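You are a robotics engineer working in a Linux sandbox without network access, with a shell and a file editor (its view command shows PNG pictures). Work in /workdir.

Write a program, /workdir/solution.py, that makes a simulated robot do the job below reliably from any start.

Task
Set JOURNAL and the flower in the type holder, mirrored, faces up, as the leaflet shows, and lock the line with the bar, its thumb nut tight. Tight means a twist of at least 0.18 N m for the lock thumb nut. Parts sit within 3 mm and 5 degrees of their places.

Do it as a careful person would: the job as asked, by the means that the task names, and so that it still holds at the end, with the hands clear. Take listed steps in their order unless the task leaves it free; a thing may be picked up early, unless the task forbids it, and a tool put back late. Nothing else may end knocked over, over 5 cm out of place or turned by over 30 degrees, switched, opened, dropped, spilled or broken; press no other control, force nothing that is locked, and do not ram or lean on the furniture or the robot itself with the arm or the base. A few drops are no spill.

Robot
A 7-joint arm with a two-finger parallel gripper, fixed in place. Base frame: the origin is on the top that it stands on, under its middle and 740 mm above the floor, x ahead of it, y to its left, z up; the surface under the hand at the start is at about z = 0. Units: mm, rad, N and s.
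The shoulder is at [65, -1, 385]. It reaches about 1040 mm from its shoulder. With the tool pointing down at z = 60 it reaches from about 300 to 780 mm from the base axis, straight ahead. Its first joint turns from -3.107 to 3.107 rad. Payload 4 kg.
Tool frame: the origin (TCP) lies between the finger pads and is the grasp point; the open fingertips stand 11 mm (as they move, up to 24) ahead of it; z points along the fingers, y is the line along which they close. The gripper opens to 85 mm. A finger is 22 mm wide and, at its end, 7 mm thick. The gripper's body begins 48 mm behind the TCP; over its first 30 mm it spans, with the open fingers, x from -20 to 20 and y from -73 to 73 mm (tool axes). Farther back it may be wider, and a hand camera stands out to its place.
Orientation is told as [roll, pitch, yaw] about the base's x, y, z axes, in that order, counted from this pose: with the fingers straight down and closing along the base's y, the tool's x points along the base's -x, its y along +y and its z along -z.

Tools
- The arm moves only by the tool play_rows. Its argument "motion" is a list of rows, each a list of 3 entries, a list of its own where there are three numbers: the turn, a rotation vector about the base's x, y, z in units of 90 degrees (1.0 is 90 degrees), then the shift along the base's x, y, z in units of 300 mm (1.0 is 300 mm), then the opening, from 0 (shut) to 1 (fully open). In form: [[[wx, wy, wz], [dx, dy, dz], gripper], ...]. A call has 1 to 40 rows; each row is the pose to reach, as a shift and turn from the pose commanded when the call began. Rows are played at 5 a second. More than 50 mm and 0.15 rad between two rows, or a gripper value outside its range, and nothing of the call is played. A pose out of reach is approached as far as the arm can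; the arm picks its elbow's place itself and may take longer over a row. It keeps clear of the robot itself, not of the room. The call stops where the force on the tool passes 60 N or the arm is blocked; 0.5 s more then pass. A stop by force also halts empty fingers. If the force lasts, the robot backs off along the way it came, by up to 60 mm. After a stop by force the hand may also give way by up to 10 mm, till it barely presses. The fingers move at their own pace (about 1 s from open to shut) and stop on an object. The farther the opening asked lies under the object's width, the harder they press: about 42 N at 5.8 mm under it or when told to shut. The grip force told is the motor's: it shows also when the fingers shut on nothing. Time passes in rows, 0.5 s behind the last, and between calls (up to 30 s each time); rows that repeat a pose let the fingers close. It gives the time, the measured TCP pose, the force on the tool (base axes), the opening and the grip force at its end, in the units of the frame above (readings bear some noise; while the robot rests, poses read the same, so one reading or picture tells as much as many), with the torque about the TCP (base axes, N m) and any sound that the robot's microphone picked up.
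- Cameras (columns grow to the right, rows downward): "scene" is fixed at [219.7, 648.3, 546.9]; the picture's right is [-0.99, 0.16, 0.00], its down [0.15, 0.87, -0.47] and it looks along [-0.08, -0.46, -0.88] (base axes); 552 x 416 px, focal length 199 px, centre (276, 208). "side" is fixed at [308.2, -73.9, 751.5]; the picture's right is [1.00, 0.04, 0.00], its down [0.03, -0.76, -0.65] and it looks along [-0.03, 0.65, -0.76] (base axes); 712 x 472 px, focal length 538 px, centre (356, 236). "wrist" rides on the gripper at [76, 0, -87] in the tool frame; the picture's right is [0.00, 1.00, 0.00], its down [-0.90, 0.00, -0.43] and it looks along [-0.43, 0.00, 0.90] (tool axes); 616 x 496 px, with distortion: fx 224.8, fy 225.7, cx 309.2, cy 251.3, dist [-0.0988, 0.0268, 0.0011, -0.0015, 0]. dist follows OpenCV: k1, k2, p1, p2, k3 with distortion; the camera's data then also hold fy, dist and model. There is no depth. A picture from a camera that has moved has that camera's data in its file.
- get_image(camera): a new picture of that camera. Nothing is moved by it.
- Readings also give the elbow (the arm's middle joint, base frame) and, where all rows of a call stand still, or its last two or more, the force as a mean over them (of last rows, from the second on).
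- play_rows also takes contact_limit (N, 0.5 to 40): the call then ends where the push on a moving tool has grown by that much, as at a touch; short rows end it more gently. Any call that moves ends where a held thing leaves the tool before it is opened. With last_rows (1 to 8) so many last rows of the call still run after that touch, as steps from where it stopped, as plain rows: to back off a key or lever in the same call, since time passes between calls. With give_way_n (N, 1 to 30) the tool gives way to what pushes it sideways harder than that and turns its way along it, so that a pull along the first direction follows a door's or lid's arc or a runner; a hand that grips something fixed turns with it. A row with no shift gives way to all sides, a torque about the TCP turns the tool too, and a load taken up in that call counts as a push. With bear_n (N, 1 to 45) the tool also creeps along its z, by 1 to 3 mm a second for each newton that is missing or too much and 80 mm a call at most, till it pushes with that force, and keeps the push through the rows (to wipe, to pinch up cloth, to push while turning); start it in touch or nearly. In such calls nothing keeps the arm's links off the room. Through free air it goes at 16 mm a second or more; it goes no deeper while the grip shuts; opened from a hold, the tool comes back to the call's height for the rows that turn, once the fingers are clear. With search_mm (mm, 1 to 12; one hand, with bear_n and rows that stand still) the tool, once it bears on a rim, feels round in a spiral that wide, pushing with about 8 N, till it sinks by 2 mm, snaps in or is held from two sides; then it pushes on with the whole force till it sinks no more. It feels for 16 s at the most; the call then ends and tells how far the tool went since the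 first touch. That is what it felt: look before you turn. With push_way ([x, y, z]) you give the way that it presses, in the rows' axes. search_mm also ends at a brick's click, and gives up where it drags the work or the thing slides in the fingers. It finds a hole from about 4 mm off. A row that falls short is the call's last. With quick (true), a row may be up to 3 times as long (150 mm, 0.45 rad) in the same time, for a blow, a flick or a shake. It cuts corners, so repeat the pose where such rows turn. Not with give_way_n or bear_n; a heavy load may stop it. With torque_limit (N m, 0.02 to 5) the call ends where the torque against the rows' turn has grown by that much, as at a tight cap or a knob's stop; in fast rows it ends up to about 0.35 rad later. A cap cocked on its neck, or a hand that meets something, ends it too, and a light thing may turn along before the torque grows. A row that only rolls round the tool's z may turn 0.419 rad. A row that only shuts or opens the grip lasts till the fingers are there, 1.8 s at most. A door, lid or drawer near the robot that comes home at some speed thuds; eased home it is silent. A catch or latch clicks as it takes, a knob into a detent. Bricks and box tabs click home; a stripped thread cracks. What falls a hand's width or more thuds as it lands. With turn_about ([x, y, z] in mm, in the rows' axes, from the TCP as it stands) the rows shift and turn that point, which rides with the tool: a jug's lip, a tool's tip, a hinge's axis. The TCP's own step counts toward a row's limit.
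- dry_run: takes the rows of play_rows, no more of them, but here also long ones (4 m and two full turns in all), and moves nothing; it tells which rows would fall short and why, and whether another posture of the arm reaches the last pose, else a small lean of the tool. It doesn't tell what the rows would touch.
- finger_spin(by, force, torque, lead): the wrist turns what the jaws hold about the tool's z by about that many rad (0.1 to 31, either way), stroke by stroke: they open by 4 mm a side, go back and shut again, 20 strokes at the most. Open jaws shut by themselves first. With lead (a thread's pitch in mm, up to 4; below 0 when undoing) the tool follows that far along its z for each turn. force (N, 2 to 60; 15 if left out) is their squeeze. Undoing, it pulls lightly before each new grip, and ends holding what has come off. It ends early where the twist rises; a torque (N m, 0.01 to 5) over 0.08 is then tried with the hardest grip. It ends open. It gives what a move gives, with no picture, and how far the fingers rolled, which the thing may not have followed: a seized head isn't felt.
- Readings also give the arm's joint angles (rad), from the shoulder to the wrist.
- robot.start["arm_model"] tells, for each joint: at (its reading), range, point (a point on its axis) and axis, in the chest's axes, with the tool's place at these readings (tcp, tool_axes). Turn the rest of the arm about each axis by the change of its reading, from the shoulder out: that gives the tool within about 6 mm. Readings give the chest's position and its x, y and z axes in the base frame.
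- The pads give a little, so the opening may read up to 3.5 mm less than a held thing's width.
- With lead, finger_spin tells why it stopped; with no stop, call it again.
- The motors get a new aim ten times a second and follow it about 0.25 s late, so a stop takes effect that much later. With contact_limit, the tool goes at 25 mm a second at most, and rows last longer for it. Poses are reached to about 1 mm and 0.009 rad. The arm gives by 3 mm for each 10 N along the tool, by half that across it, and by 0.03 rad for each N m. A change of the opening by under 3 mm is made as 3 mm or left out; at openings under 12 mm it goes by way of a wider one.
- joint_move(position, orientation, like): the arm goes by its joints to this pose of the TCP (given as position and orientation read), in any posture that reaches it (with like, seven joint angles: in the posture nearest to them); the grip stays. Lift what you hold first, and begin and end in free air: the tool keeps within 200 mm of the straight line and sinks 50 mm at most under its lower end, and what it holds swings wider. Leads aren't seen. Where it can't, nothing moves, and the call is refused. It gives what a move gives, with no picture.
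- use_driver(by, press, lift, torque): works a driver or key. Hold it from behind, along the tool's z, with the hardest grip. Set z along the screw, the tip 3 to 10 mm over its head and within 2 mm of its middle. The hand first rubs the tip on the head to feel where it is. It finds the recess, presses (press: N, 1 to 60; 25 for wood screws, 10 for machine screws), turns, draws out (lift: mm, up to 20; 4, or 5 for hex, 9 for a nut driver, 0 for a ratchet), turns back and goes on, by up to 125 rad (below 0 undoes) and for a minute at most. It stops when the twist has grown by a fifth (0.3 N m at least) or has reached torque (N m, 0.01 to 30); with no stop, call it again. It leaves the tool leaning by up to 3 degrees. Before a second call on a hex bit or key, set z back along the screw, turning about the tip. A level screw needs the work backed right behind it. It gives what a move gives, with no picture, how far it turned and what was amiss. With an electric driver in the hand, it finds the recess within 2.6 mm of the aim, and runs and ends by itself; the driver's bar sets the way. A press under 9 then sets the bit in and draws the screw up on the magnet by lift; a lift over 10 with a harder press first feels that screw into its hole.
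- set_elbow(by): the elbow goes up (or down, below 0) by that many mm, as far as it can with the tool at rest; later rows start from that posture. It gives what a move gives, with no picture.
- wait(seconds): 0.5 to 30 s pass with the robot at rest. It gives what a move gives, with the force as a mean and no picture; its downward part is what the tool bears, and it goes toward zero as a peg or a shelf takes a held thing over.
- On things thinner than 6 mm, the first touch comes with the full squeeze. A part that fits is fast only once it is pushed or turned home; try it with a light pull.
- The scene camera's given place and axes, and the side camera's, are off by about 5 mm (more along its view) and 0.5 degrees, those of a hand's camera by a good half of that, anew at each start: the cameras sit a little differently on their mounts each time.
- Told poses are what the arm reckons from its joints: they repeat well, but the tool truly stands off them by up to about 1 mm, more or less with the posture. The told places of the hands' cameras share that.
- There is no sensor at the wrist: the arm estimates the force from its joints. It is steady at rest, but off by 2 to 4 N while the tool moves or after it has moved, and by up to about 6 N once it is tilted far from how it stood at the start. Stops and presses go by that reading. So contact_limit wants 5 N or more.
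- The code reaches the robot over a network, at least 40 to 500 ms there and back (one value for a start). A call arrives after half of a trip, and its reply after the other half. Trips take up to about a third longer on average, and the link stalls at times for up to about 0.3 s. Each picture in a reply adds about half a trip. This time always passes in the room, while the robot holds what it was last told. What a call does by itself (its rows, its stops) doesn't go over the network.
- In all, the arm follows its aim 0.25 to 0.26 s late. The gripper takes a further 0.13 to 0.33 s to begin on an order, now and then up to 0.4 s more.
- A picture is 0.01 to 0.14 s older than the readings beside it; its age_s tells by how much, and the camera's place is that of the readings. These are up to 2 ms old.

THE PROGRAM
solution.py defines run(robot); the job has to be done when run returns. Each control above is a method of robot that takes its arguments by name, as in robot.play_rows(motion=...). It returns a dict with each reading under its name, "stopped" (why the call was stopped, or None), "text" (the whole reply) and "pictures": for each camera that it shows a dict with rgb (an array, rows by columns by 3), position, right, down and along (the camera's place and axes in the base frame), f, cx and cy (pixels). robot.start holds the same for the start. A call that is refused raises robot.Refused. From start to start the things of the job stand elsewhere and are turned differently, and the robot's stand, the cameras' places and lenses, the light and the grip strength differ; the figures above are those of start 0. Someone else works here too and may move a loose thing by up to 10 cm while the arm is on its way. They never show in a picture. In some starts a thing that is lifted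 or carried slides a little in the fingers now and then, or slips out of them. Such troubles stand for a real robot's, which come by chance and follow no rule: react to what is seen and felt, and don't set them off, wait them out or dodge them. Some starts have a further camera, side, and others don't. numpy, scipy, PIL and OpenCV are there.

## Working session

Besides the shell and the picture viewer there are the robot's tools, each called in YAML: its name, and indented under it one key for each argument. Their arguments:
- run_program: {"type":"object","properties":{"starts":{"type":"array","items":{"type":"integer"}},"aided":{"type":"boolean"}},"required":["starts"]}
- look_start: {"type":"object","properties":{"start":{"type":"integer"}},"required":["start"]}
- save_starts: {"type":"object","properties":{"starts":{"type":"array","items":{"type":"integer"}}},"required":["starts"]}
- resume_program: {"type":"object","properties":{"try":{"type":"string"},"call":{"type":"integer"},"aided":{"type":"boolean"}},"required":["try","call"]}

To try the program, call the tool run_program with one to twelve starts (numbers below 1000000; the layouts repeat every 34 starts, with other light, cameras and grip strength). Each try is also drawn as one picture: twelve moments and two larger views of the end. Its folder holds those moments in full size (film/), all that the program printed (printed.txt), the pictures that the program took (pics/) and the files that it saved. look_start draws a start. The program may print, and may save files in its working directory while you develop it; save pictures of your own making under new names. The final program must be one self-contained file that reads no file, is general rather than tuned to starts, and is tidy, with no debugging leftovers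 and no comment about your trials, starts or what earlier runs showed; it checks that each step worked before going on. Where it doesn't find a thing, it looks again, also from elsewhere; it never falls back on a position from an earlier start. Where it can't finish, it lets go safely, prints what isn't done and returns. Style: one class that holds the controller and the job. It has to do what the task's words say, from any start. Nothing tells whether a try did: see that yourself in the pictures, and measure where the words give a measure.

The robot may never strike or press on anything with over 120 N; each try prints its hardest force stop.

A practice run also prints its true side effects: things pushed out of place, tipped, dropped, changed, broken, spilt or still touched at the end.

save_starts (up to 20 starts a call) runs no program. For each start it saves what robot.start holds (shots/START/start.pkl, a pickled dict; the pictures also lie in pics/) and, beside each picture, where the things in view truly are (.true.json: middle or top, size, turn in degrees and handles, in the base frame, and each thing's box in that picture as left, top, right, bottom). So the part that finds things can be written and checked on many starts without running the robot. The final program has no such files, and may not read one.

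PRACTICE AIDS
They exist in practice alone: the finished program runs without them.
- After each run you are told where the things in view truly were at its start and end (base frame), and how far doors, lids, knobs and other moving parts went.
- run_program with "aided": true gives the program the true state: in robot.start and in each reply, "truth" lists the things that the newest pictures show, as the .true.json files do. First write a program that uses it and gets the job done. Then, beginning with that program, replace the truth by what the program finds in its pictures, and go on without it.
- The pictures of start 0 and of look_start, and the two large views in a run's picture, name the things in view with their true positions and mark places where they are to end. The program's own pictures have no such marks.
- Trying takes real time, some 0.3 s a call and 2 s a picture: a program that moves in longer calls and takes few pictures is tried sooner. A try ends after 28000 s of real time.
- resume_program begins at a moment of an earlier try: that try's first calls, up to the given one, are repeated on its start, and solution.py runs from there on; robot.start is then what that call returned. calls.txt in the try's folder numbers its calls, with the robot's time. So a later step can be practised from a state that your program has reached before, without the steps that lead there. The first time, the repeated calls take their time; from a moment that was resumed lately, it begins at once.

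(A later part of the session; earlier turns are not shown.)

```bash
cd /workdir && ls && cat mk.sh && cat dev_res.py && cat debug.py && wc -l core.py
```

```text
all.pkl
cmp.py
core.py
core_v1.py
core_v2.py
core_v3.py
core_v4.py
core_v5.py
core_v6.py
core_v7.py
core_v8.py
core_v9.py
crop.py
data.py
debug.py
dev.py
dev_drops.py
dev_nut.py
dev_overturn.py
dev_res.py
dev_twist.py
dv.py
e1.py
ed.py
exp.py
fitmodel.py
geo.py
hl.sh
lib0.py
mk.sh
mkexp.py
mont.py
pics
runs
shots
show.py
solution.py
start0
summ.py
t1.py
t10.py
t2.py
t3.py
t4.py
t5.py
t6.py
t7.py
t8.py
t9.py
t_a.py
t_bar.py
t_bar2.py
t_bar3.py
t_map.py
t_nut.py
t_o.py
t_rim.py
trip.pkl
v
vis.py
#!/bin/bash
cd /workdir
if [ "$1" = final ]; then cp core.py solution.py; else cat core.py debug.py ${1:-dev.py} > solution.py; fi
python -c "import ast;ast.parse(open('solution.py').read())"
LIMIT = 140
_lh = Typesetter.locate_holder
def lh(self):
    self.grip = 0
    self.move(raised(self.tool, 100))
    _lh(self)
    self.places.pop('nut', None)
    for n in LINE + ['bar']:
        self.places[n] = self.seat(n); self.done.add(n)
    self.lost = self.holder @ shift(-72, 60)
Typesetter.locate_holder = lh


# ======== debug appendix
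import pickle, builtins, time, inspect, traceback
np.set_printoptions(precision=2, suppress=True, linewidth=200)
def log(*a):
    with open("log.txt", "a") as f: builtins.print(*a, file=f)
def ps(T): return '(%.1f %.1f %.1f|%.1f t%.1f)' % (*T[:3, 3], np.degrees(yaw_of(T)), np.degrees(np.arccos(min(1, abs(T[2, 2])))))
TN = {n: 'letter %s type' % n.lower() for n in 'JOURNALDET'}; TN.update(flower='flower type', bar='lock bar', nut='lock thumb nut')
LIMIT = 900
class Spy:
    def __init__(s, r): s.r = r; s.start = r.start; s.Refused = r.Refused; s.n = 0; s.truth = {}; s.pic = 0; s.job = None
    def __getattr__(s, name):
        f = getattr(s.r, name)
        def g(**kw):
            assert s.n < LIMIT, 'limit'
            r = f(**kw); s.n += 1
            who = '<'.join([x.function for x in inspect.stack(0)[1:8] if x.function not in ('move', 'play', 'go', 'fgo', 'work', 'look', 'run', '<module>', 'w', 'dlook', '<genexpr>', 'step', 'handle', 'deliver', 'view_from')][:2])
            for t in r.get('truth') or []: s.truth[t['name']] = t
            if name == 'get_image':
                s.pic += 1; s.raw = r; log(s.n, 'pic', s.pic, who)
            elif name == 'dry_run':
                if 'every row is in reach' not in r['text']: log(s.n, 'dry', r['text'][:200].replace('\n', ' '))
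            else:
                ex = [l[:200] for l in r['text'].split('\n') if l.split(':')[0] not in ('time_s','position','orientation','wrist_force','torque','opening','gripper_force','joint angles','elbow','chest position','chest axes',"joints allow a turn about the tool's z of",'stops so far','mean force')]
                e = ''
                if name == 'play_rows': e = 'e' + str(np.round(np.array(r['position']) - s.job.tool[:3, 3] - 300 * np.array(kw['motion'][-1][1]), 1))
                log(s.n, '%.0fs' % r['time_s'], name if name != 'play_rows' else '', who, r['position'], e, 'F', r['wrist_force'], 'o', r['opening'], r['gripper_force'], 'j %.1f %.1f %.1f j7 %.1f' % (r['joint angles'][2], *r['joint angles'][4:]), 'el', np.round(r['elbow']), ex or '')
            return r
        return g
_look = Typesetter.look
def dlook(self, *a, **k):
    v = _look(self, *a, **k); d = {k: x for k, x in vars(v).items() if k != 'tint'}; d['truth'] = self.robot.raw.get('truth')
    d.update(holder=self.holder, cmd=self.tool, held=None if self.held is None else self.held.copy(), places=dict(self.places), case=self.case, mount=self.mount, mount_error=self.mount_error, table=getattr(self, 'table', None), part=getattr(self, 'part', None), who=[x.function for x in inspect.stack(0)[1:3] if x.function != 'view_from'][0])
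    pickle.dump(d, open('v%03d.pkl' % self.robot.pic, 'wb')); return v
Typesetter.look = dlook
_fit = fit_holder
def fit_holder(views, holder):
    r = _fit(views, holder); log('FIT', ps(r[0]), 'mount', r[1][:3, 3], turn_of(r[1]) * 1000, 'agree %.2f' % r[2]); return r
_refine = refine
LAST = []
def refine(*a, **k):
    r = _refine(*a, **k); LAST.append(round(float(r.score), 2)); return r
def truths(self): return {t['name']: t for t in self.robot.raw.get('truth') or []}
def tpose(t): return upright(np.array(t['centre'][:2] + [t['foot_top_z'][0]]), np.radians(t['yaw']))
def tru(self, name):
    T = truths(self)
    if name in FALLEN and T and name in self.places:
        t = min((T[TN[n]] for n in TN if TN[n] in T), key=lambda t: distance(tpose(t), self.places[name]), default=None)
    else: t = T.get(TN.get(name))
    if not t: return ''
    return 'TRUE ' + (t['name'] if name in FALLEN else '') + ps(inv(self.holder) @ tpose(t)) + ' tilt %s' % t['tilt'] + (' top %s' % t['foot_top_z'][1] if t['tilt'] else '')
def gdev(s):
    t = truths(s).get(TN[s.part])
    return '' if not t else 'dev %s' % (inv(s.holder)[:3, :3] @ (s.measured() @ s.held - tpose(t))[:3, 3])
def wrapm(name, after, before=None):
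    f = getattr(Typesetter, name)
    def w(self, *a, **k):
        LAST.clear()
        if before: before(self, *a)
        r = f(self, *a, **k); log('  ', name.upper(), *after(self, r, *a)); return r
    setattr(Typesetter, name, w)
def head(s, n):
    n = (s.todo() or ['-'])[0]
    if n != getattr(s, 'cur', None): s.cur = n; log('=====', n)
def hp(s, n): return ps(inv(s.holder) @ s.places[n]) if n in s.places else None
wrapm('sight', lambda s, r, n, *a: (n, r, LAST[:], hp(s, n), tru(s, n)))
wrapm('gauge', lambda s, r, *a: (s.part, LAST[:], ps(inv(s.holder) @ s.measured() @ s.held), 'held', s.held[:3, 3], tru(s, s.part), gdev(s)))
wrapm('plan', lambda s, r, n, *a: (n, ps(r.tool), 'fits' if r.fits else 'ROUGH' if r.rough else 'STAGE'), head)
wrapm('search', lambda s, r, n: (n, hp(s, n), 'missing', [n for n in TN if n not in s.places], s.fallen()), head)
wrapm('look_for_case', lambda s, r: (s.case is not None and ps(inv(s.holder) @ s.case), LAST[:]))
wrapm('nut_is_down', lambda s, r: (r,))
wrapm('lower', lambda s, r, *a: ('%.1f' % r,))
wrapm('free_spot', lambda s, r, *a: (ps(inv(s.holder) @ r), ps(s.put(r))))
wrapm('suspects', lambda s, r, *a: ['%s %.2f' % (ps(inv(s.holder) @ p.spot), p.score) for p in r])
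wrapm('inspect', lambda s, r, *a: (r, sorted(LAST)[::-1][:4], s.fallen(), s.fallen() and (hp(s, s.fallen()), tru(s, s.fallen()))))
wrapm('check_line', lambda s, r, *a: (LAST[:], [n for n in LINE if n in s.done]))
_ftf = face_to_front
def face_to_front(views, shape, place, table, like):
    out = []
    for way in (place, place @ upright((0, 0, 0), np.pi)):
        end = way @ pose((shape.size[0] / 2, 0, shape.size[2] / 2), (0, np.pi / 2, 0)); view = max(views, key=lambda v: (inv(end) @ v.camera)[2, 3])
        out.append('%.0f: %.2f' % ((inv(end) @ view.camera)[2, 3], np.percentile((flatten(view, view.tint, end, (shape.size[2] / 2 - 2, shape.size[1] / 2 - 2), 0.5)[0] - table) @ (1, 0.5, 0), 35)))
    log('   ENDS', *out); return _ftf(views, shape, place, table, like)
def run(robot):
    s = Spy(robot); s.job = Typesetter(s)
    try: s.job.run()
    except Exception: log(traceback.format_exc()); print('CRASH', traceback.format_exc()[-300:])
    log('END', s.job.todo(), 'cpu %.0f' % time.process_time())
1419 core.py
```

```bash
cd /workdir && sed -n 1,480p core.py
```

```text
"""Sets JOURNAL and the flower in the type holder and locks the line with the bar and its thumb nut.

All looking is done with the wrist camera, by matching models of the things against its pictures. The parts are
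handled one at a time: found, measured from close up, taken, measured again in the fingers and seated by touch.
A part that has been moved or has slipped is searched for, stood up again if it has fallen over, and taken anew.
Units are mm, rad and N; poses are 4 x 4 matrices in the base frame unless another frame is named.
"""
from collections import Counter
from contextlib import suppress
from itertools import product
from types import SimpleNamespace as Record

import cv2
import numpy as np
from numpy.linalg import inv, norm
from scipy.ndimage import binary_opening, distance_transform_edt, map_coordinates, maximum_filter
from scipy.optimize import least_squares
from scipy.spatial.transform import Rotation

# ---------------------------------------------------------------- poses


def wrap(angle):
    return (angle + np.pi) % (2 * np.pi) - np.pi


def degrees(first, last, step):
    """The angles from first to last, which are given in degrees."""
    return np.radians(np.arange(first, last + step / 2, step))


def pose(at=(0, 0, 0), turn=(0, 0, 0)):
    result = np.eye(4)
    result[:3, :3], result[:3, 3] = Rotation.from_rotvec(turn).as_matrix(), at
    return result


def shift(x=0.0, y=0.0, z=0.0):
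    return pose((x, y, z))


def upright(at, yaw):
    return pose(at, (0, 0, yaw))


def spun(yaw):
    return upright((0, 0, 0), yaw)


def raised(frame, by):
    return shift(z=by) @ frame


def hand(at, yaw, lean=0.0):
    """The tool, fingers down, its camera on the side yaw, the fingers leaning toward that side."""
    return upright(at, yaw) @ pose(turn=(0, -lean, 0)) @ pose(turn=(np.pi, 0, 0))


def apply(frame, points):
    return np.asarray(points, float) @ frame[:3, :3].T + frame[:3, 3]


def turn_of(frame):
    return Rotation.from_matrix(frame[:3, :3]).as_rotvec()


def yaw_of(frame):
    return np.arctan2(frame[1, 0], frame[0, 0])


def distance(a, b):
    return norm((a - b)[:3, 3])


def close_to(frame, others, within=20):
    return any(norm((frame - other)[:2, 3]) < within for other in others)


def blend(a, b, share):
    """The pose that share of the way from a to b."""
    result = pose(turn=share * turn_of(b @ inv(a))) @ a
    result[:3, 3] = a[:3, 3] + share * (b - a)[:3, 3]
    return result


def box(x, y, z):
    """The points with all combinations of these coordinates."""
    return np.array(list(product(x, y, z)), float)


def block(length, width, height, margin=0):
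    """The corners of a block that stands on the origin."""
    x, y = length / 2 + margin, width / 2 + margin
    return box((-x, x), (-y, y), (0, height))


def ring(radius, z, x=0.0, y=0.0, count=24):
    t = np.arange(count) * 2 * np.pi / count
    return np.c_[x + radius * np.cos(t), y + radius * np.sin(t), np.full(count, z)]


# ---------------------------------------------------------------- the arm and its hand

SHOULDER = np.array([60.0, 0.0, 385.0])
UPPER_ARM, FOREARM = 420.8, 314.5
WRIST = (0, 0, -309.5)  # in the tool's frame
ROBOT_PLATE = (shift(12.5, 45, 82), (220, 366, 26))  # it overhangs the table: so far above and below its middle
FULL_OPENING = 85
HOVER = shift(-25, 0, -75)  # from a grasp to where the camera sees the part between the fingers
CLEARANCE = 10
MAP_REACH, MAP_STEP = 1000, 5  # the map of the table


def bearing(point):
    return np.arctan2(point[1] - SHOULDER[1], point[0] - SHOULDER[0])


def stretch(tool):
    """The distance from the shoulder to the wrist."""
    return norm(apply(tool, WRIST) - SHOULDER)


def wrist_twist(tool):
    """About the angle of the last joint with the elbow up."""
    return wrap(yaw_of(tool) - bearing(apply(tool, WRIST)))


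def wrist_bend(tool):
    """About the angle between the forearm and the tool with the elbow up."""
    wrist, far = apply(tool, WRIST), stretch(tool)
    at_wrist = np.arccos(np.clip((far ** 2 + FOREARM ** 2 - UPPER_ARM ** 2) / (2 * far * FOREARM), -1, 1))
    rise, side = np.arcsin((wrist - SHOULDER)[2] / far) - at_wrist, bearing(wrist)
    return np.arccos(tool[:3, 2] @ (np.cos(rise) * np.cos(side), np.cos(rise) * np.sin(side), np.sin(rise)))


def strain(tool):
    """A cost that grows toward the ends of the arm's reach, with room to lift, and of the last joints' ranges."""
    twist, bend, far = abs(wrist_twist(tool)), wrist_bend(tool), stretch(tool)
    near = min(far, stretch(raised(tool, 80)))
    beyond = twist > 2.75 or near < 250 or far > 730
    return 0.04 * twist ** 2 + 0.05 * max(0, far - 712, 280 - near) + 3 * max(0, bend - 1.6) + 10 * beyond


def over(point, height, yaw=None, ahead=76):
    """A pose at that height with the point in front of the fingers, leaning as far as the arm's reach needs."""
    yaw = bearing(point) if yaw is None else yaw
    for lean in sorted(np.arange(-0.7, 0.71, 0.05), key=abs):
        tool = hand(point, yaw, lean) @ shift(-ahead, 0, -height)
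        if 275 < stretch(tool) < 715:
            return tool
    return hand(point, yaw) @ shift(-ahead, 0, -height)


def near_base(side):
    """A place for the tool, high and close to the base, where the arm is clear of the room."""
    return apply(upright(SHOULDER * [1, 1, 0], side), (340, 0, 320))


def tip_reach(opening):
    """How far the fingertips stand ahead of the tool's origin."""
    return np.interp(opening, (0, 25, 35, 60, 85), (24, 23.6, 22.8, 18.6, 11))


def hand_points(opening):
    """Points all over the outside of the hand, in the tool's frame."""
    y, tip, across = opening / 2, tip_reach(opening), np.linspace(-11, 11, 5)
    finger = np.vstack([box(across, (y, y + 4, y + 7), (tip,)),
                        box(across, (y, y + 13), tip - np.array([9, 18, 27])),
                        box((-15, 0, 15), (y + 20,), (tip - 35,)),
                        box((-18, 0, 18), (min(y + 32, 70), min(y + 43, 73)), (tip - 50, tip - 75))])
    camera = box((-55, -20, 40, 70, 100), (-40, 0, 40), (-82, -125))
    wrist = [ring(50, z, count=8) for z in (-190, -260, -340)]
    return np.vstack([finger, finger * [1, -1, 1], camera, *wrist])


def cells(points):
    """The columns and rows of points in the map of the table."""
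    return np.round((np.clip(points[:, :2], -MAP_REACH, MAP_REACH) + MAP_REACH) / MAP_STEP).astype(np.int32)


def height_map(boxes, margin):
    """A map of the tops of boxes, each given by the frame of its foot and its size."""
    heights = np.zeros((2 * MAP_REACH // MAP_STEP + 1,) * 2, np.float32)
    for frame, size in sorted(boxes, key=lambda b: b[0][2, 3] + b[1][2]):
        outline = cv2.convexHull(cells(apply(frame, block(*size, margin))))
        cv2.fillConvexPoly(heights, outline, float(frame[2, 3] + size[2]))
    return heights


# ---------------------------------------------------------------- the things, in their own frames

# Pictures are compared in tints: log red/green, log green/blue and a little log brightness, against the background's.
TINT = np.array([[1, -1, 0], [0, 1, -1], [0, 0.15, 0]], np.float32).T
WOOD, STEEL, LABEL, NAVY = (0.22, 0.08, -0.17), (-0.06, -0.15, -0.07), (0.02, 0, -0.02), (-0.22, -0.42, -0.17)
BEECH, BRASS, FACE, GOLD = (0.14, 0.1, -0.04), (0.25, 0.48, -0.11), (-0.11, -0.18, -0.11), (-0.05, 0.33, 0.08)

# A shape is drawn as convex blobs, each with a tint. It is compared with pictures in the plane at its level, within
# half of its origin, with weights for the three parts of the tint.


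def arc(radius, x, y, first, last):
    return [(x + radius * np.cos(t), y + radius * np.sin(t)) for t in np.radians(np.linspace(first, last, 13))]


def drum(radius, first, last):
    """A slice, between two values of x, of the nut as it stands on its rim."""
    return apply(pose((0, 0, 12.25), (0, np.pi / 2, 0)), np.vstack([ring(radius, first), ring(radius, last)]))


def type_shape(width, *lines, dots=()):
    """A standing type with these lines and dots on its face."""
    body = block(width, 17, 23)
    strokes = [(a, b) for line in lines for a, b in zip(line, line[1:])]
    gold = [np.vstack([ring(1.4, 23, *a, 8), ring(1.4, 23, *b, 8)]) for a, b in strokes]
    gold += [ring(radius, 23, x, y) for radius, x, y in dots]
    blobs = [(body, BRASS), (body[1::2], FACE)] + [(points, GOLD) for points in gold]
    return Record(size=(width, 17, 23), half=(width / 2 + 1, 9.5), level=23, weights=(0.5, 0.5, 6), blobs=blobs)


def fallen_shape(size, colour, weights, on_side=False):
    """A part that has fallen over; a type on its side has its face toward +x."""
    return Record(size=size, half=(size[0] / 2 + 14, size[1] / 2 + 7), level=size[2], weights=weights,
                  on_side=on_side, blobs=[(block(*size), colour)])


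def face(shape, weights):
    """The face of a type without its surroundings."""
    return Record(half=(shape.size[0] / 2 - 0.3, 8.2), level=shape.level, weights=weights, blobs=shape.blobs)


def hole(radius, level):
    return Record(half=(radius + 4.4, radius + 3.6), level=level, weights=(0, 0, 1),
                  blobs=[(ring(radius, level), (0, 0, -0.2))])


# The holder's x runs from the stud to the closed end; the label lies on its -y side.
HOLDER = Record(half=(128, 44), level=28, weights=(1, 1, 1), blobs=[
    (box((-119.5, 119.5), (-34.6, 34.6), (0, 28)), WOOD),
    (box((26, 100.3), (-31.2, -18.9), (28,)), LABEL),
    (box((-94.2, -30.3), (-15, 15), (28, 43)), STEEL),
    (box((-30.3, 103.2), (-15, 15), (28, 50)), STEEL)])
CASE = Record(half=(112, 95), level=11, weights=(1, 0, 0), blobs=[(block(200, 165, 11), BEECH)])
SHAPES = {
    "J": type_shape(11.1, [(-2.55, 5.6)] + arc(3, 0.45, -2.6, 180, 360)),
    "O": type_shape(16.4, arc(5.7, 0, 0, 0, 180), arc(5.7, 0, 0, 180, 360)),
    "U": type_shape(15, [(-5, 5.7)] + arc(5, 0, -0.9, 180, 360) + [(5, 5.7)]),
    "R": type_shape(14, [(4.3, -5.7), (4.3, 5.5)] + arc(3, -1.3, 2.5, 90, 270) + [(4.3, -0.5)],
                    [(-0.5, -0.5), (-4.3, -6)]),
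    "N": type_shape(15.7, [(-5.3, 5.7), (-5.3, -5.7), (5.3, 5.7), (5.3, -5.7)]),
    "A": type_shape(17.3, [(-6.3, -5.9), (0, 5.5), (6.3, -5.9)], [(-4.4, -2.6), (4.4, -2.6)]),
    "L": type_shape(12, [(2.6, 5.7), (2.6, -5.7), (-4.1, -5.7)]),
    "flower": type_shape(19, dots=[(1.75, 0, 0)] + [(2.25, x, y) for x, y, _ in ring(4.9, 0, count=6)]),
    "D": type_shape(14, [(4.4, -5.7), (4.4, 5.7)] + arc(5.7, 0.7, 0, 90, 270) + [(4.4, -5.7)]),
    "E": type_shape(13, [(-3.7, 5.7), (3.7, 5.7), (3.7, -5.7), (-3.7, -5.7)], [(-2.5, 0), (3.7, 0)]),
    "T": type_shape(13, [(-4.6, 5.7), (4.6, 5.7)], [(0, 5.7), (0, -5.7)]),
    "bar": Record(size=(59.5, 16.6, 9), half=(37, 15), level=9, weights=(1, 1, 0.5),
                  blobs=[(block(59.5, 16.6, 9), NAVY), (ring(3.3, 9, -10), (-0.05, -0.15, -0.25))]),
    "nut": Record(size=(24.5, 24.5, 12), half=(19, 19), level=12, weights=(1, 1, 0.4),
                  blobs=[(ring(12.25, 12), (-0.04, -0.14, -0.03)), (ring(3.1, 12), (-0.01, -0.05, -0.22))]),
}
LINE = ["J", "O", "U", "R", "N", "A", "L", "flower"]
SPARES = ["D", "E", "T"]
TYPES = LINE + SPARES
SYMMETRY = {"O": np.pi / 2, "N": np.pi, "flower": np.pi}

# Fallen things go by their kind and size; which letter a fallen type bears is seen once it stands again.
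ASKEW = ("type", (17, 17, 23))
BAR_ON_EDGE = ("bar", (9, 59.5, 16.6))
NUT_ON_RIM = ("nut", (12, 24.5, 24.5))
NUT_OVERTURNED = ("overturned nut", (24.5, 24.5, 12))
FALLEN = {("type", size): fallen_shape(size, BRASS, (0, 1, 0.7), on_side=size[2] < 23)
          for width in (15, 11, 13, 17, 19) for size in ((21, 17, width), (21, width, 17), (width, 17, 23))}
FALLEN[BAR_ON_EDGE] = fallen_shape(BAR_ON_EDGE[1], NAVY, (1, 1, 0.5))
FALLEN[NUT_ON_RIM] = fallen_shape(NUT_ON_RIM[1], STEEL, (1, 1, 0.4))
FALLEN[NUT_ON_RIM].blobs = [(drum(9.75, -6, -3), STEEL), (drum(12.25, -3, 6), STEEL)]  # its underside toward -x
FALLEN[NUT_OVERTURNED] = fallen_shape(NUT_OVERTURNED[1], STEEL, (1, 1, 0.4), on_side=True)
SHAPES.update(FALLEN)

# How parts look between the fingers, and in the channel, where their outlines are lost.
IN_HAND = {name: face(SHAPES[name], (0, 1, 1.5)) for name in LINE}
IN_HAND.update(bar=hole(3.3, 9), nut=hole(3.1, 12))
FACES = {name: face(SHAPES[name], (0.5, 0.5, 6)) for name in TYPES}

# Where things belong, in the holder's frame.
FLOOR, STUD, STUD_TOP = 40, -70.2, 60
SEATS = {name: shift(x, 0, FLOOR) for name, x in zip(LINE, (87.1, 73.3, 57.4, 42.8, 27.7, 10.9, -3.9, -19.5))}
SEATS.update(bar=shift(STUD + 9.9, 0, FLOOR), nut=shift(STUD, 0, FLOOR + 9))
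BAR_HOLE = shift(-10)
PITCH = 1.25
TIGHT = 0.19  # N m

# The holder and the case as obstacles: x, y and size.
HOLDER_BOXES = [(0, 0, (239, 69.2, 28)), (36.5, 0, (133.6, 30, 50)), (-62.2, 0, (64, 30, 43)),
                (STUD, 0, (6, 6, STUD_TOP))]
CASE_BOXES = [(0, 0, (200, 165, 5)), (97, 0, (6, 165, 11)), (-97, 0, (6, 165, 11)),
              (0, 79.5, (200, 6, 11)), (0, -79.5, (200, 6, 11))]

# ---------------------------------------------------------------- grasps, in the frame of the part


def grasp_at(tool, cost, span, fits, rough=False, tipped=np.eye(4)):
    """A way to take a part across that span. If it fits, the part can go straight to its seat, or be tipped up."""
    opening = span + (22 if rough else 16)
    return Record(tool=tool, cost=cost, span=span, opening=opening, fits=fits, rough=rough, tipped=tipped)


def overhang(name, tool):
    """How far the fingers stand out beyond the side of a type that is to meet its neighbour."""
    return apply(tool, box((-11, 11), (0,), (12, 24)))[:, 0].max() - SHAPES[name].size[0] / 2


def plain_grasps(name):
    """Ways to take a part by two opposite sides."""
    length, width, tall = SHAPES[name].size
    height = 12.5 if name in TYPES else 4 if name == "bar" else max(3, tall - 17)
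    for turn in degrees(0, 345, 15) if name == "nut" else degrees(0, 270, 90):
        lengthwise = name != "nut" and abs(np.sin(turn)) > 0.5
        span = length if lengthwise else width
        for lean in 0.05 * np.arange(-14, 15):
            tool, slight = hand((0, 0, 0), 0, lean), abs(lean) < 0.16
            tips = apply(tool, box((-11, 11), (0,), (tip_reach(span),)))
            low = tips[tips[:, 2].argmin()]
            x = -tips[:, 0].mean() if slight else -low[0] - 4 * np.sign(lean)
            tool = spun(turn) @ shift(x, 0, height - low[2]) @ tool
            if name == "bar" and not lengthwise:
                tool = BAR_HOLE @ tool
            if slight and not lengthwise and name in LINE[1:]:
                tool = shift(-overhang(name, tool) - 1) @ tool
            fits = not lengthwise and {"bar": slight, "nut": lean == 0}.get(name, name not in FALLEN)
            yield grasp_at(tool, 2 * abs(lean), span, fits)


def rough_grasps(name):
    """Ways to get any hold of a part that lies against something, so as to put it down in the open."""
    length, width, tall = SHAPES[name].size
    for turn, side, height in product(degrees(0, 345, 15), (0, 7, -7), (3, 11.5)):
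        span = length * abs(np.sin(turn)) + width * abs(np.cos(turn))
        if height < tall - 1 and span < 30:
            tool = hand((0, 0, height), turn) @ shift(side, 0, -tip_reach(span))
            cost = 1.2 + 0.05 * abs(side) + 0.5 * abs(np.sin(2 * turn)) + 2 / (tall - height)
            yield grasp_at(tool, cost, span, fits=False, rough=True)


def righting_grasps(name):
    """Ways to take a fallen part and tip it over its -x edge, with the fingertips off the table before and after."""
    length, width, tall = FALLEN[name].size
    if name == NUT_OVERTURNED:
        angle, ways = np.pi / 2, [(np.pi, 1.05, spin) for spin in degrees(0, 330, 30)]
    elif FALLEN[name].on_side:
        angle, ways = np.pi / 2, [(np.pi, 0.92, 0), (0, -0.65, 0)]
    else:
        angle, ways = 0.92, [(0, 0, 0), (np.pi, 0.46, 0)]
    tipped = pose((-length / 2, 0, 0), (0, -angle, 0)) @ shift(length / 2)
    for turn, lean, spin in ways:
        z = 2.5 + 11 * np.sin(abs(lean)) if lean else tall / 2 - 4
        x = (2.5 + 11 * np.sin(angle - abs(lean)) - z * np.cos(angle)) / np.sin(angle) - length / 2
        tool = spun(spin) @ hand((x, 0, z), turn, lean) @ shift(z=-tip_reach(width))
        yield grasp_at(tool, 0, width, fits=True, tipped=tipped @ spun(-spin))


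def grasps(name):
    return [*plain_grasps(name), *rough_grasps(name), *(righting_grasps(name) if name in FALLEN else ())]


# ---------------------------------------------------------------- pictures


def project(view, points, camera=None):
    """The pixels at which a view shows points."""
    q = apply(inv(view.camera if camera is None else camera), points)
    depth = np.maximum(q[..., 2], 0.42 * norm(q, axis=-1))
    x, y = q[..., 0] / depth, q[..., 1] / depth
    k1, k2, p1, p2, k3 = view.dist
    r = x * x + y * y
    gain = 1 + r * (k1 + r * (k2 + r * k3))
    bent = [x * gain + 2 * p1 * x * y + p2 * (r + 2 * x * x), y * gain + p1 * (r + 2 * y * y) + 2 * p2 * x * y]
    return np.stack(bent, -1) * view.focal + view.centre


def clear_of_hand(view, pixels):
    """Which pixels lie in the part of the picture that the hand leaves free."""
    u, v = pixels[..., 0], pixels[..., 1]
    return (u > 2) & (u < 613) & (v > 3) & (v < view.last_row + 0.4 * np.maximum(abs(u - 309) - 90, 0))


def flatten(view, image, plane, half, step):
    """Resamples an image onto the x-y plane of a frame; also tells which cells the camera sees."""
    x, y = np.meshgrid(*(np.arange(-round(h / step), round(h / step) + 1) * step for h in half))
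    pixels = project(view, apply(plane, np.stack([x, y, 0 * x], -1))).astype(np.float32)
    flat = cv2.remap(image, pixels, None, cv2.INTER_CUBIC, borderMode=cv2.BORDER_REPLICATE)
    return flat, clear_of_hand(view, pixels)


def render(shape, eye, step):
    """How a shape, seen from the point eye, should look in the plane at its level."""
    size = np.round(np.array(shape.half) / step).astype(int)
    pattern = np.zeros((3 * (2 * size[1] + 1), 3 * (2 * size[0] + 1), 3), np.float32)
    for points, colour in shape.blobs:
        flat = eye[:2] + (points[:, :2] - eye[:2]) * ((shape.level - eye[2]) / (points[:, 2:] - eye[2]))
        corners = np.round(16 * (3 * (flat / step + size) + 1)).astype(np.int32)
        cv2.fillConvexPoly(pattern, cv2.convexHull(corners), colour, shift=4)
    return cv2.GaussianBlur(pattern, (0, 0), 2.5)[1::3, 1::3] * np.float32(shape.weights)


def softened(view, shape, near, step):
    """A view's tints, weighted for a shape and blurred for sampling with that step."""
    pixel = distance(view.camera, near) / view.focal[0]
    return cv2.GaussianBlur(view.tint, (0, 0), max(0.3, 0.4 * step / pixel)) * np.float32(shape.weights)


def best_of(matches):
    return max(matches, key=lambda found: found.score)


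def match(view, shape, near, reach, step, turns, count=1):
    """The best poses of a shape within reach of the pose near, turned about its z by one of the turns."""
    image, found = softened(view, shape, near, step), []
    for turn in turns:
        frame = near @ spun(turn)
        pattern = render(shape, (inv(frame) @ view.camera)[:3, 3], step)
        flat, seen = flatten(view, image, frame @ shift(z=shape.level), np.array(shape.half) + reach, step)
        score = cv2.matchTemplate(flat, pattern, cv2.TM_CCOEFF_NORMED)
        h, w = pattern.shape[0] // 2, pattern.shape[1] // 2
        score[cv2.blur(seen.astype(np.float32), pattern.shape[1::-1])[h:-h, w:-w] < 0.9] = -1
        for _ in range(count):
            row, column = np.unravel_index(score.argmax(), score.shape)
            offset = shift((column - score.shape[1] // 2) * step, (row - score.shape[0] // 2) * step)
            found.append(Record(score=score[row, column], pose=frame @ offset))
            cv2.circle(score, (int(column), int(row)), min(h, w) * 2, -1, -1)
    best = []
    for f in sorted(found, key=lambda f: -f.score):
        if len(best) < count and all(distance(f.pose, b.pose) > 2 * min(shape.half) for b in best):
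            best.append(f)
    return best


def refine(views, shape, near, freedom, step=0.5):
    """Polishes a match; freedom tells by how much it may shift and turn about the middle of its top."""
    freedom = np.array(freedom, float)
    free, top = freedom > 0, near @ shift(z=shape.level)
    images = [softened(view, shape, near, step) for view in views]

    def unit(image):
        image = (image - image.mean((0, 1))).ravel().astype(float)
        return image / (norm(image) + 1e-9)

    def plane(x):
        change = np.zeros(6)
        change[free] = x * freedom[free]
        return top @ pose(change[:3], change[3:])

    def residuals(x):
        return np.concatenate([unit(flatten(view, image, plane(x), shape.half, step)[0]) - pattern
                               for view, image, pattern in zip(views, images, patterns)] + [0.02 * x])

    def slopes(x):
        return np.array([residuals(x + e) - residuals(x - e) for e in 0.03 * np.eye(len(x))]).T / 0.06

    x = np.zeros(free.sum())
    for _ in range(2):
        eyes = [(inv(plane(x)) @ view.camera)[:3, 3] + (0, 0, shape.level) for view in views]
        patterns = [unit(render(shape, eye, step)) for eye in eyes]
        fit = least_squares(residuals, x, slopes, max_nfev=12, xtol=1e-3, ftol=1e-4)
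        x = fit.x
    return Record(score=1 - fit.cost / len(views), pose=plane(x) @ shift(z=-shape.level))


def spot_holder(view):
    """The likeliest pose of the holder in a view from high up."""
    rough = match(view, HOLDER, shift(*view.camera[:2, 3]), 500, 7, degrees(0, 175, 7.5), 3)
    turns = np.r_[degrees(-8, 8, 2), degrees(172, 188, 2)]
    found = [match(view, HOLDER, f.pose, 40, 2.5, turns)[0] for f in rough]
    return max(found, key=lambda f: f.score * (250 < norm(f.pose[:2, 3]) < 800))


def brass_spots(view, near, reach, table):
    """Places on the table, round the point near, above which brass shows."""
    flat, seen = flatten(view, view.tint[..., 1], shift(*near[:2, 3], 22), (reach, reach), 2)
    brass = cv2.GaussianBlur(flat, (0, 0), 2) - table[1]
    peaks = np.argwhere((brass == maximum_filter(brass, 9)) & (brass > 0.2) & seen)
```

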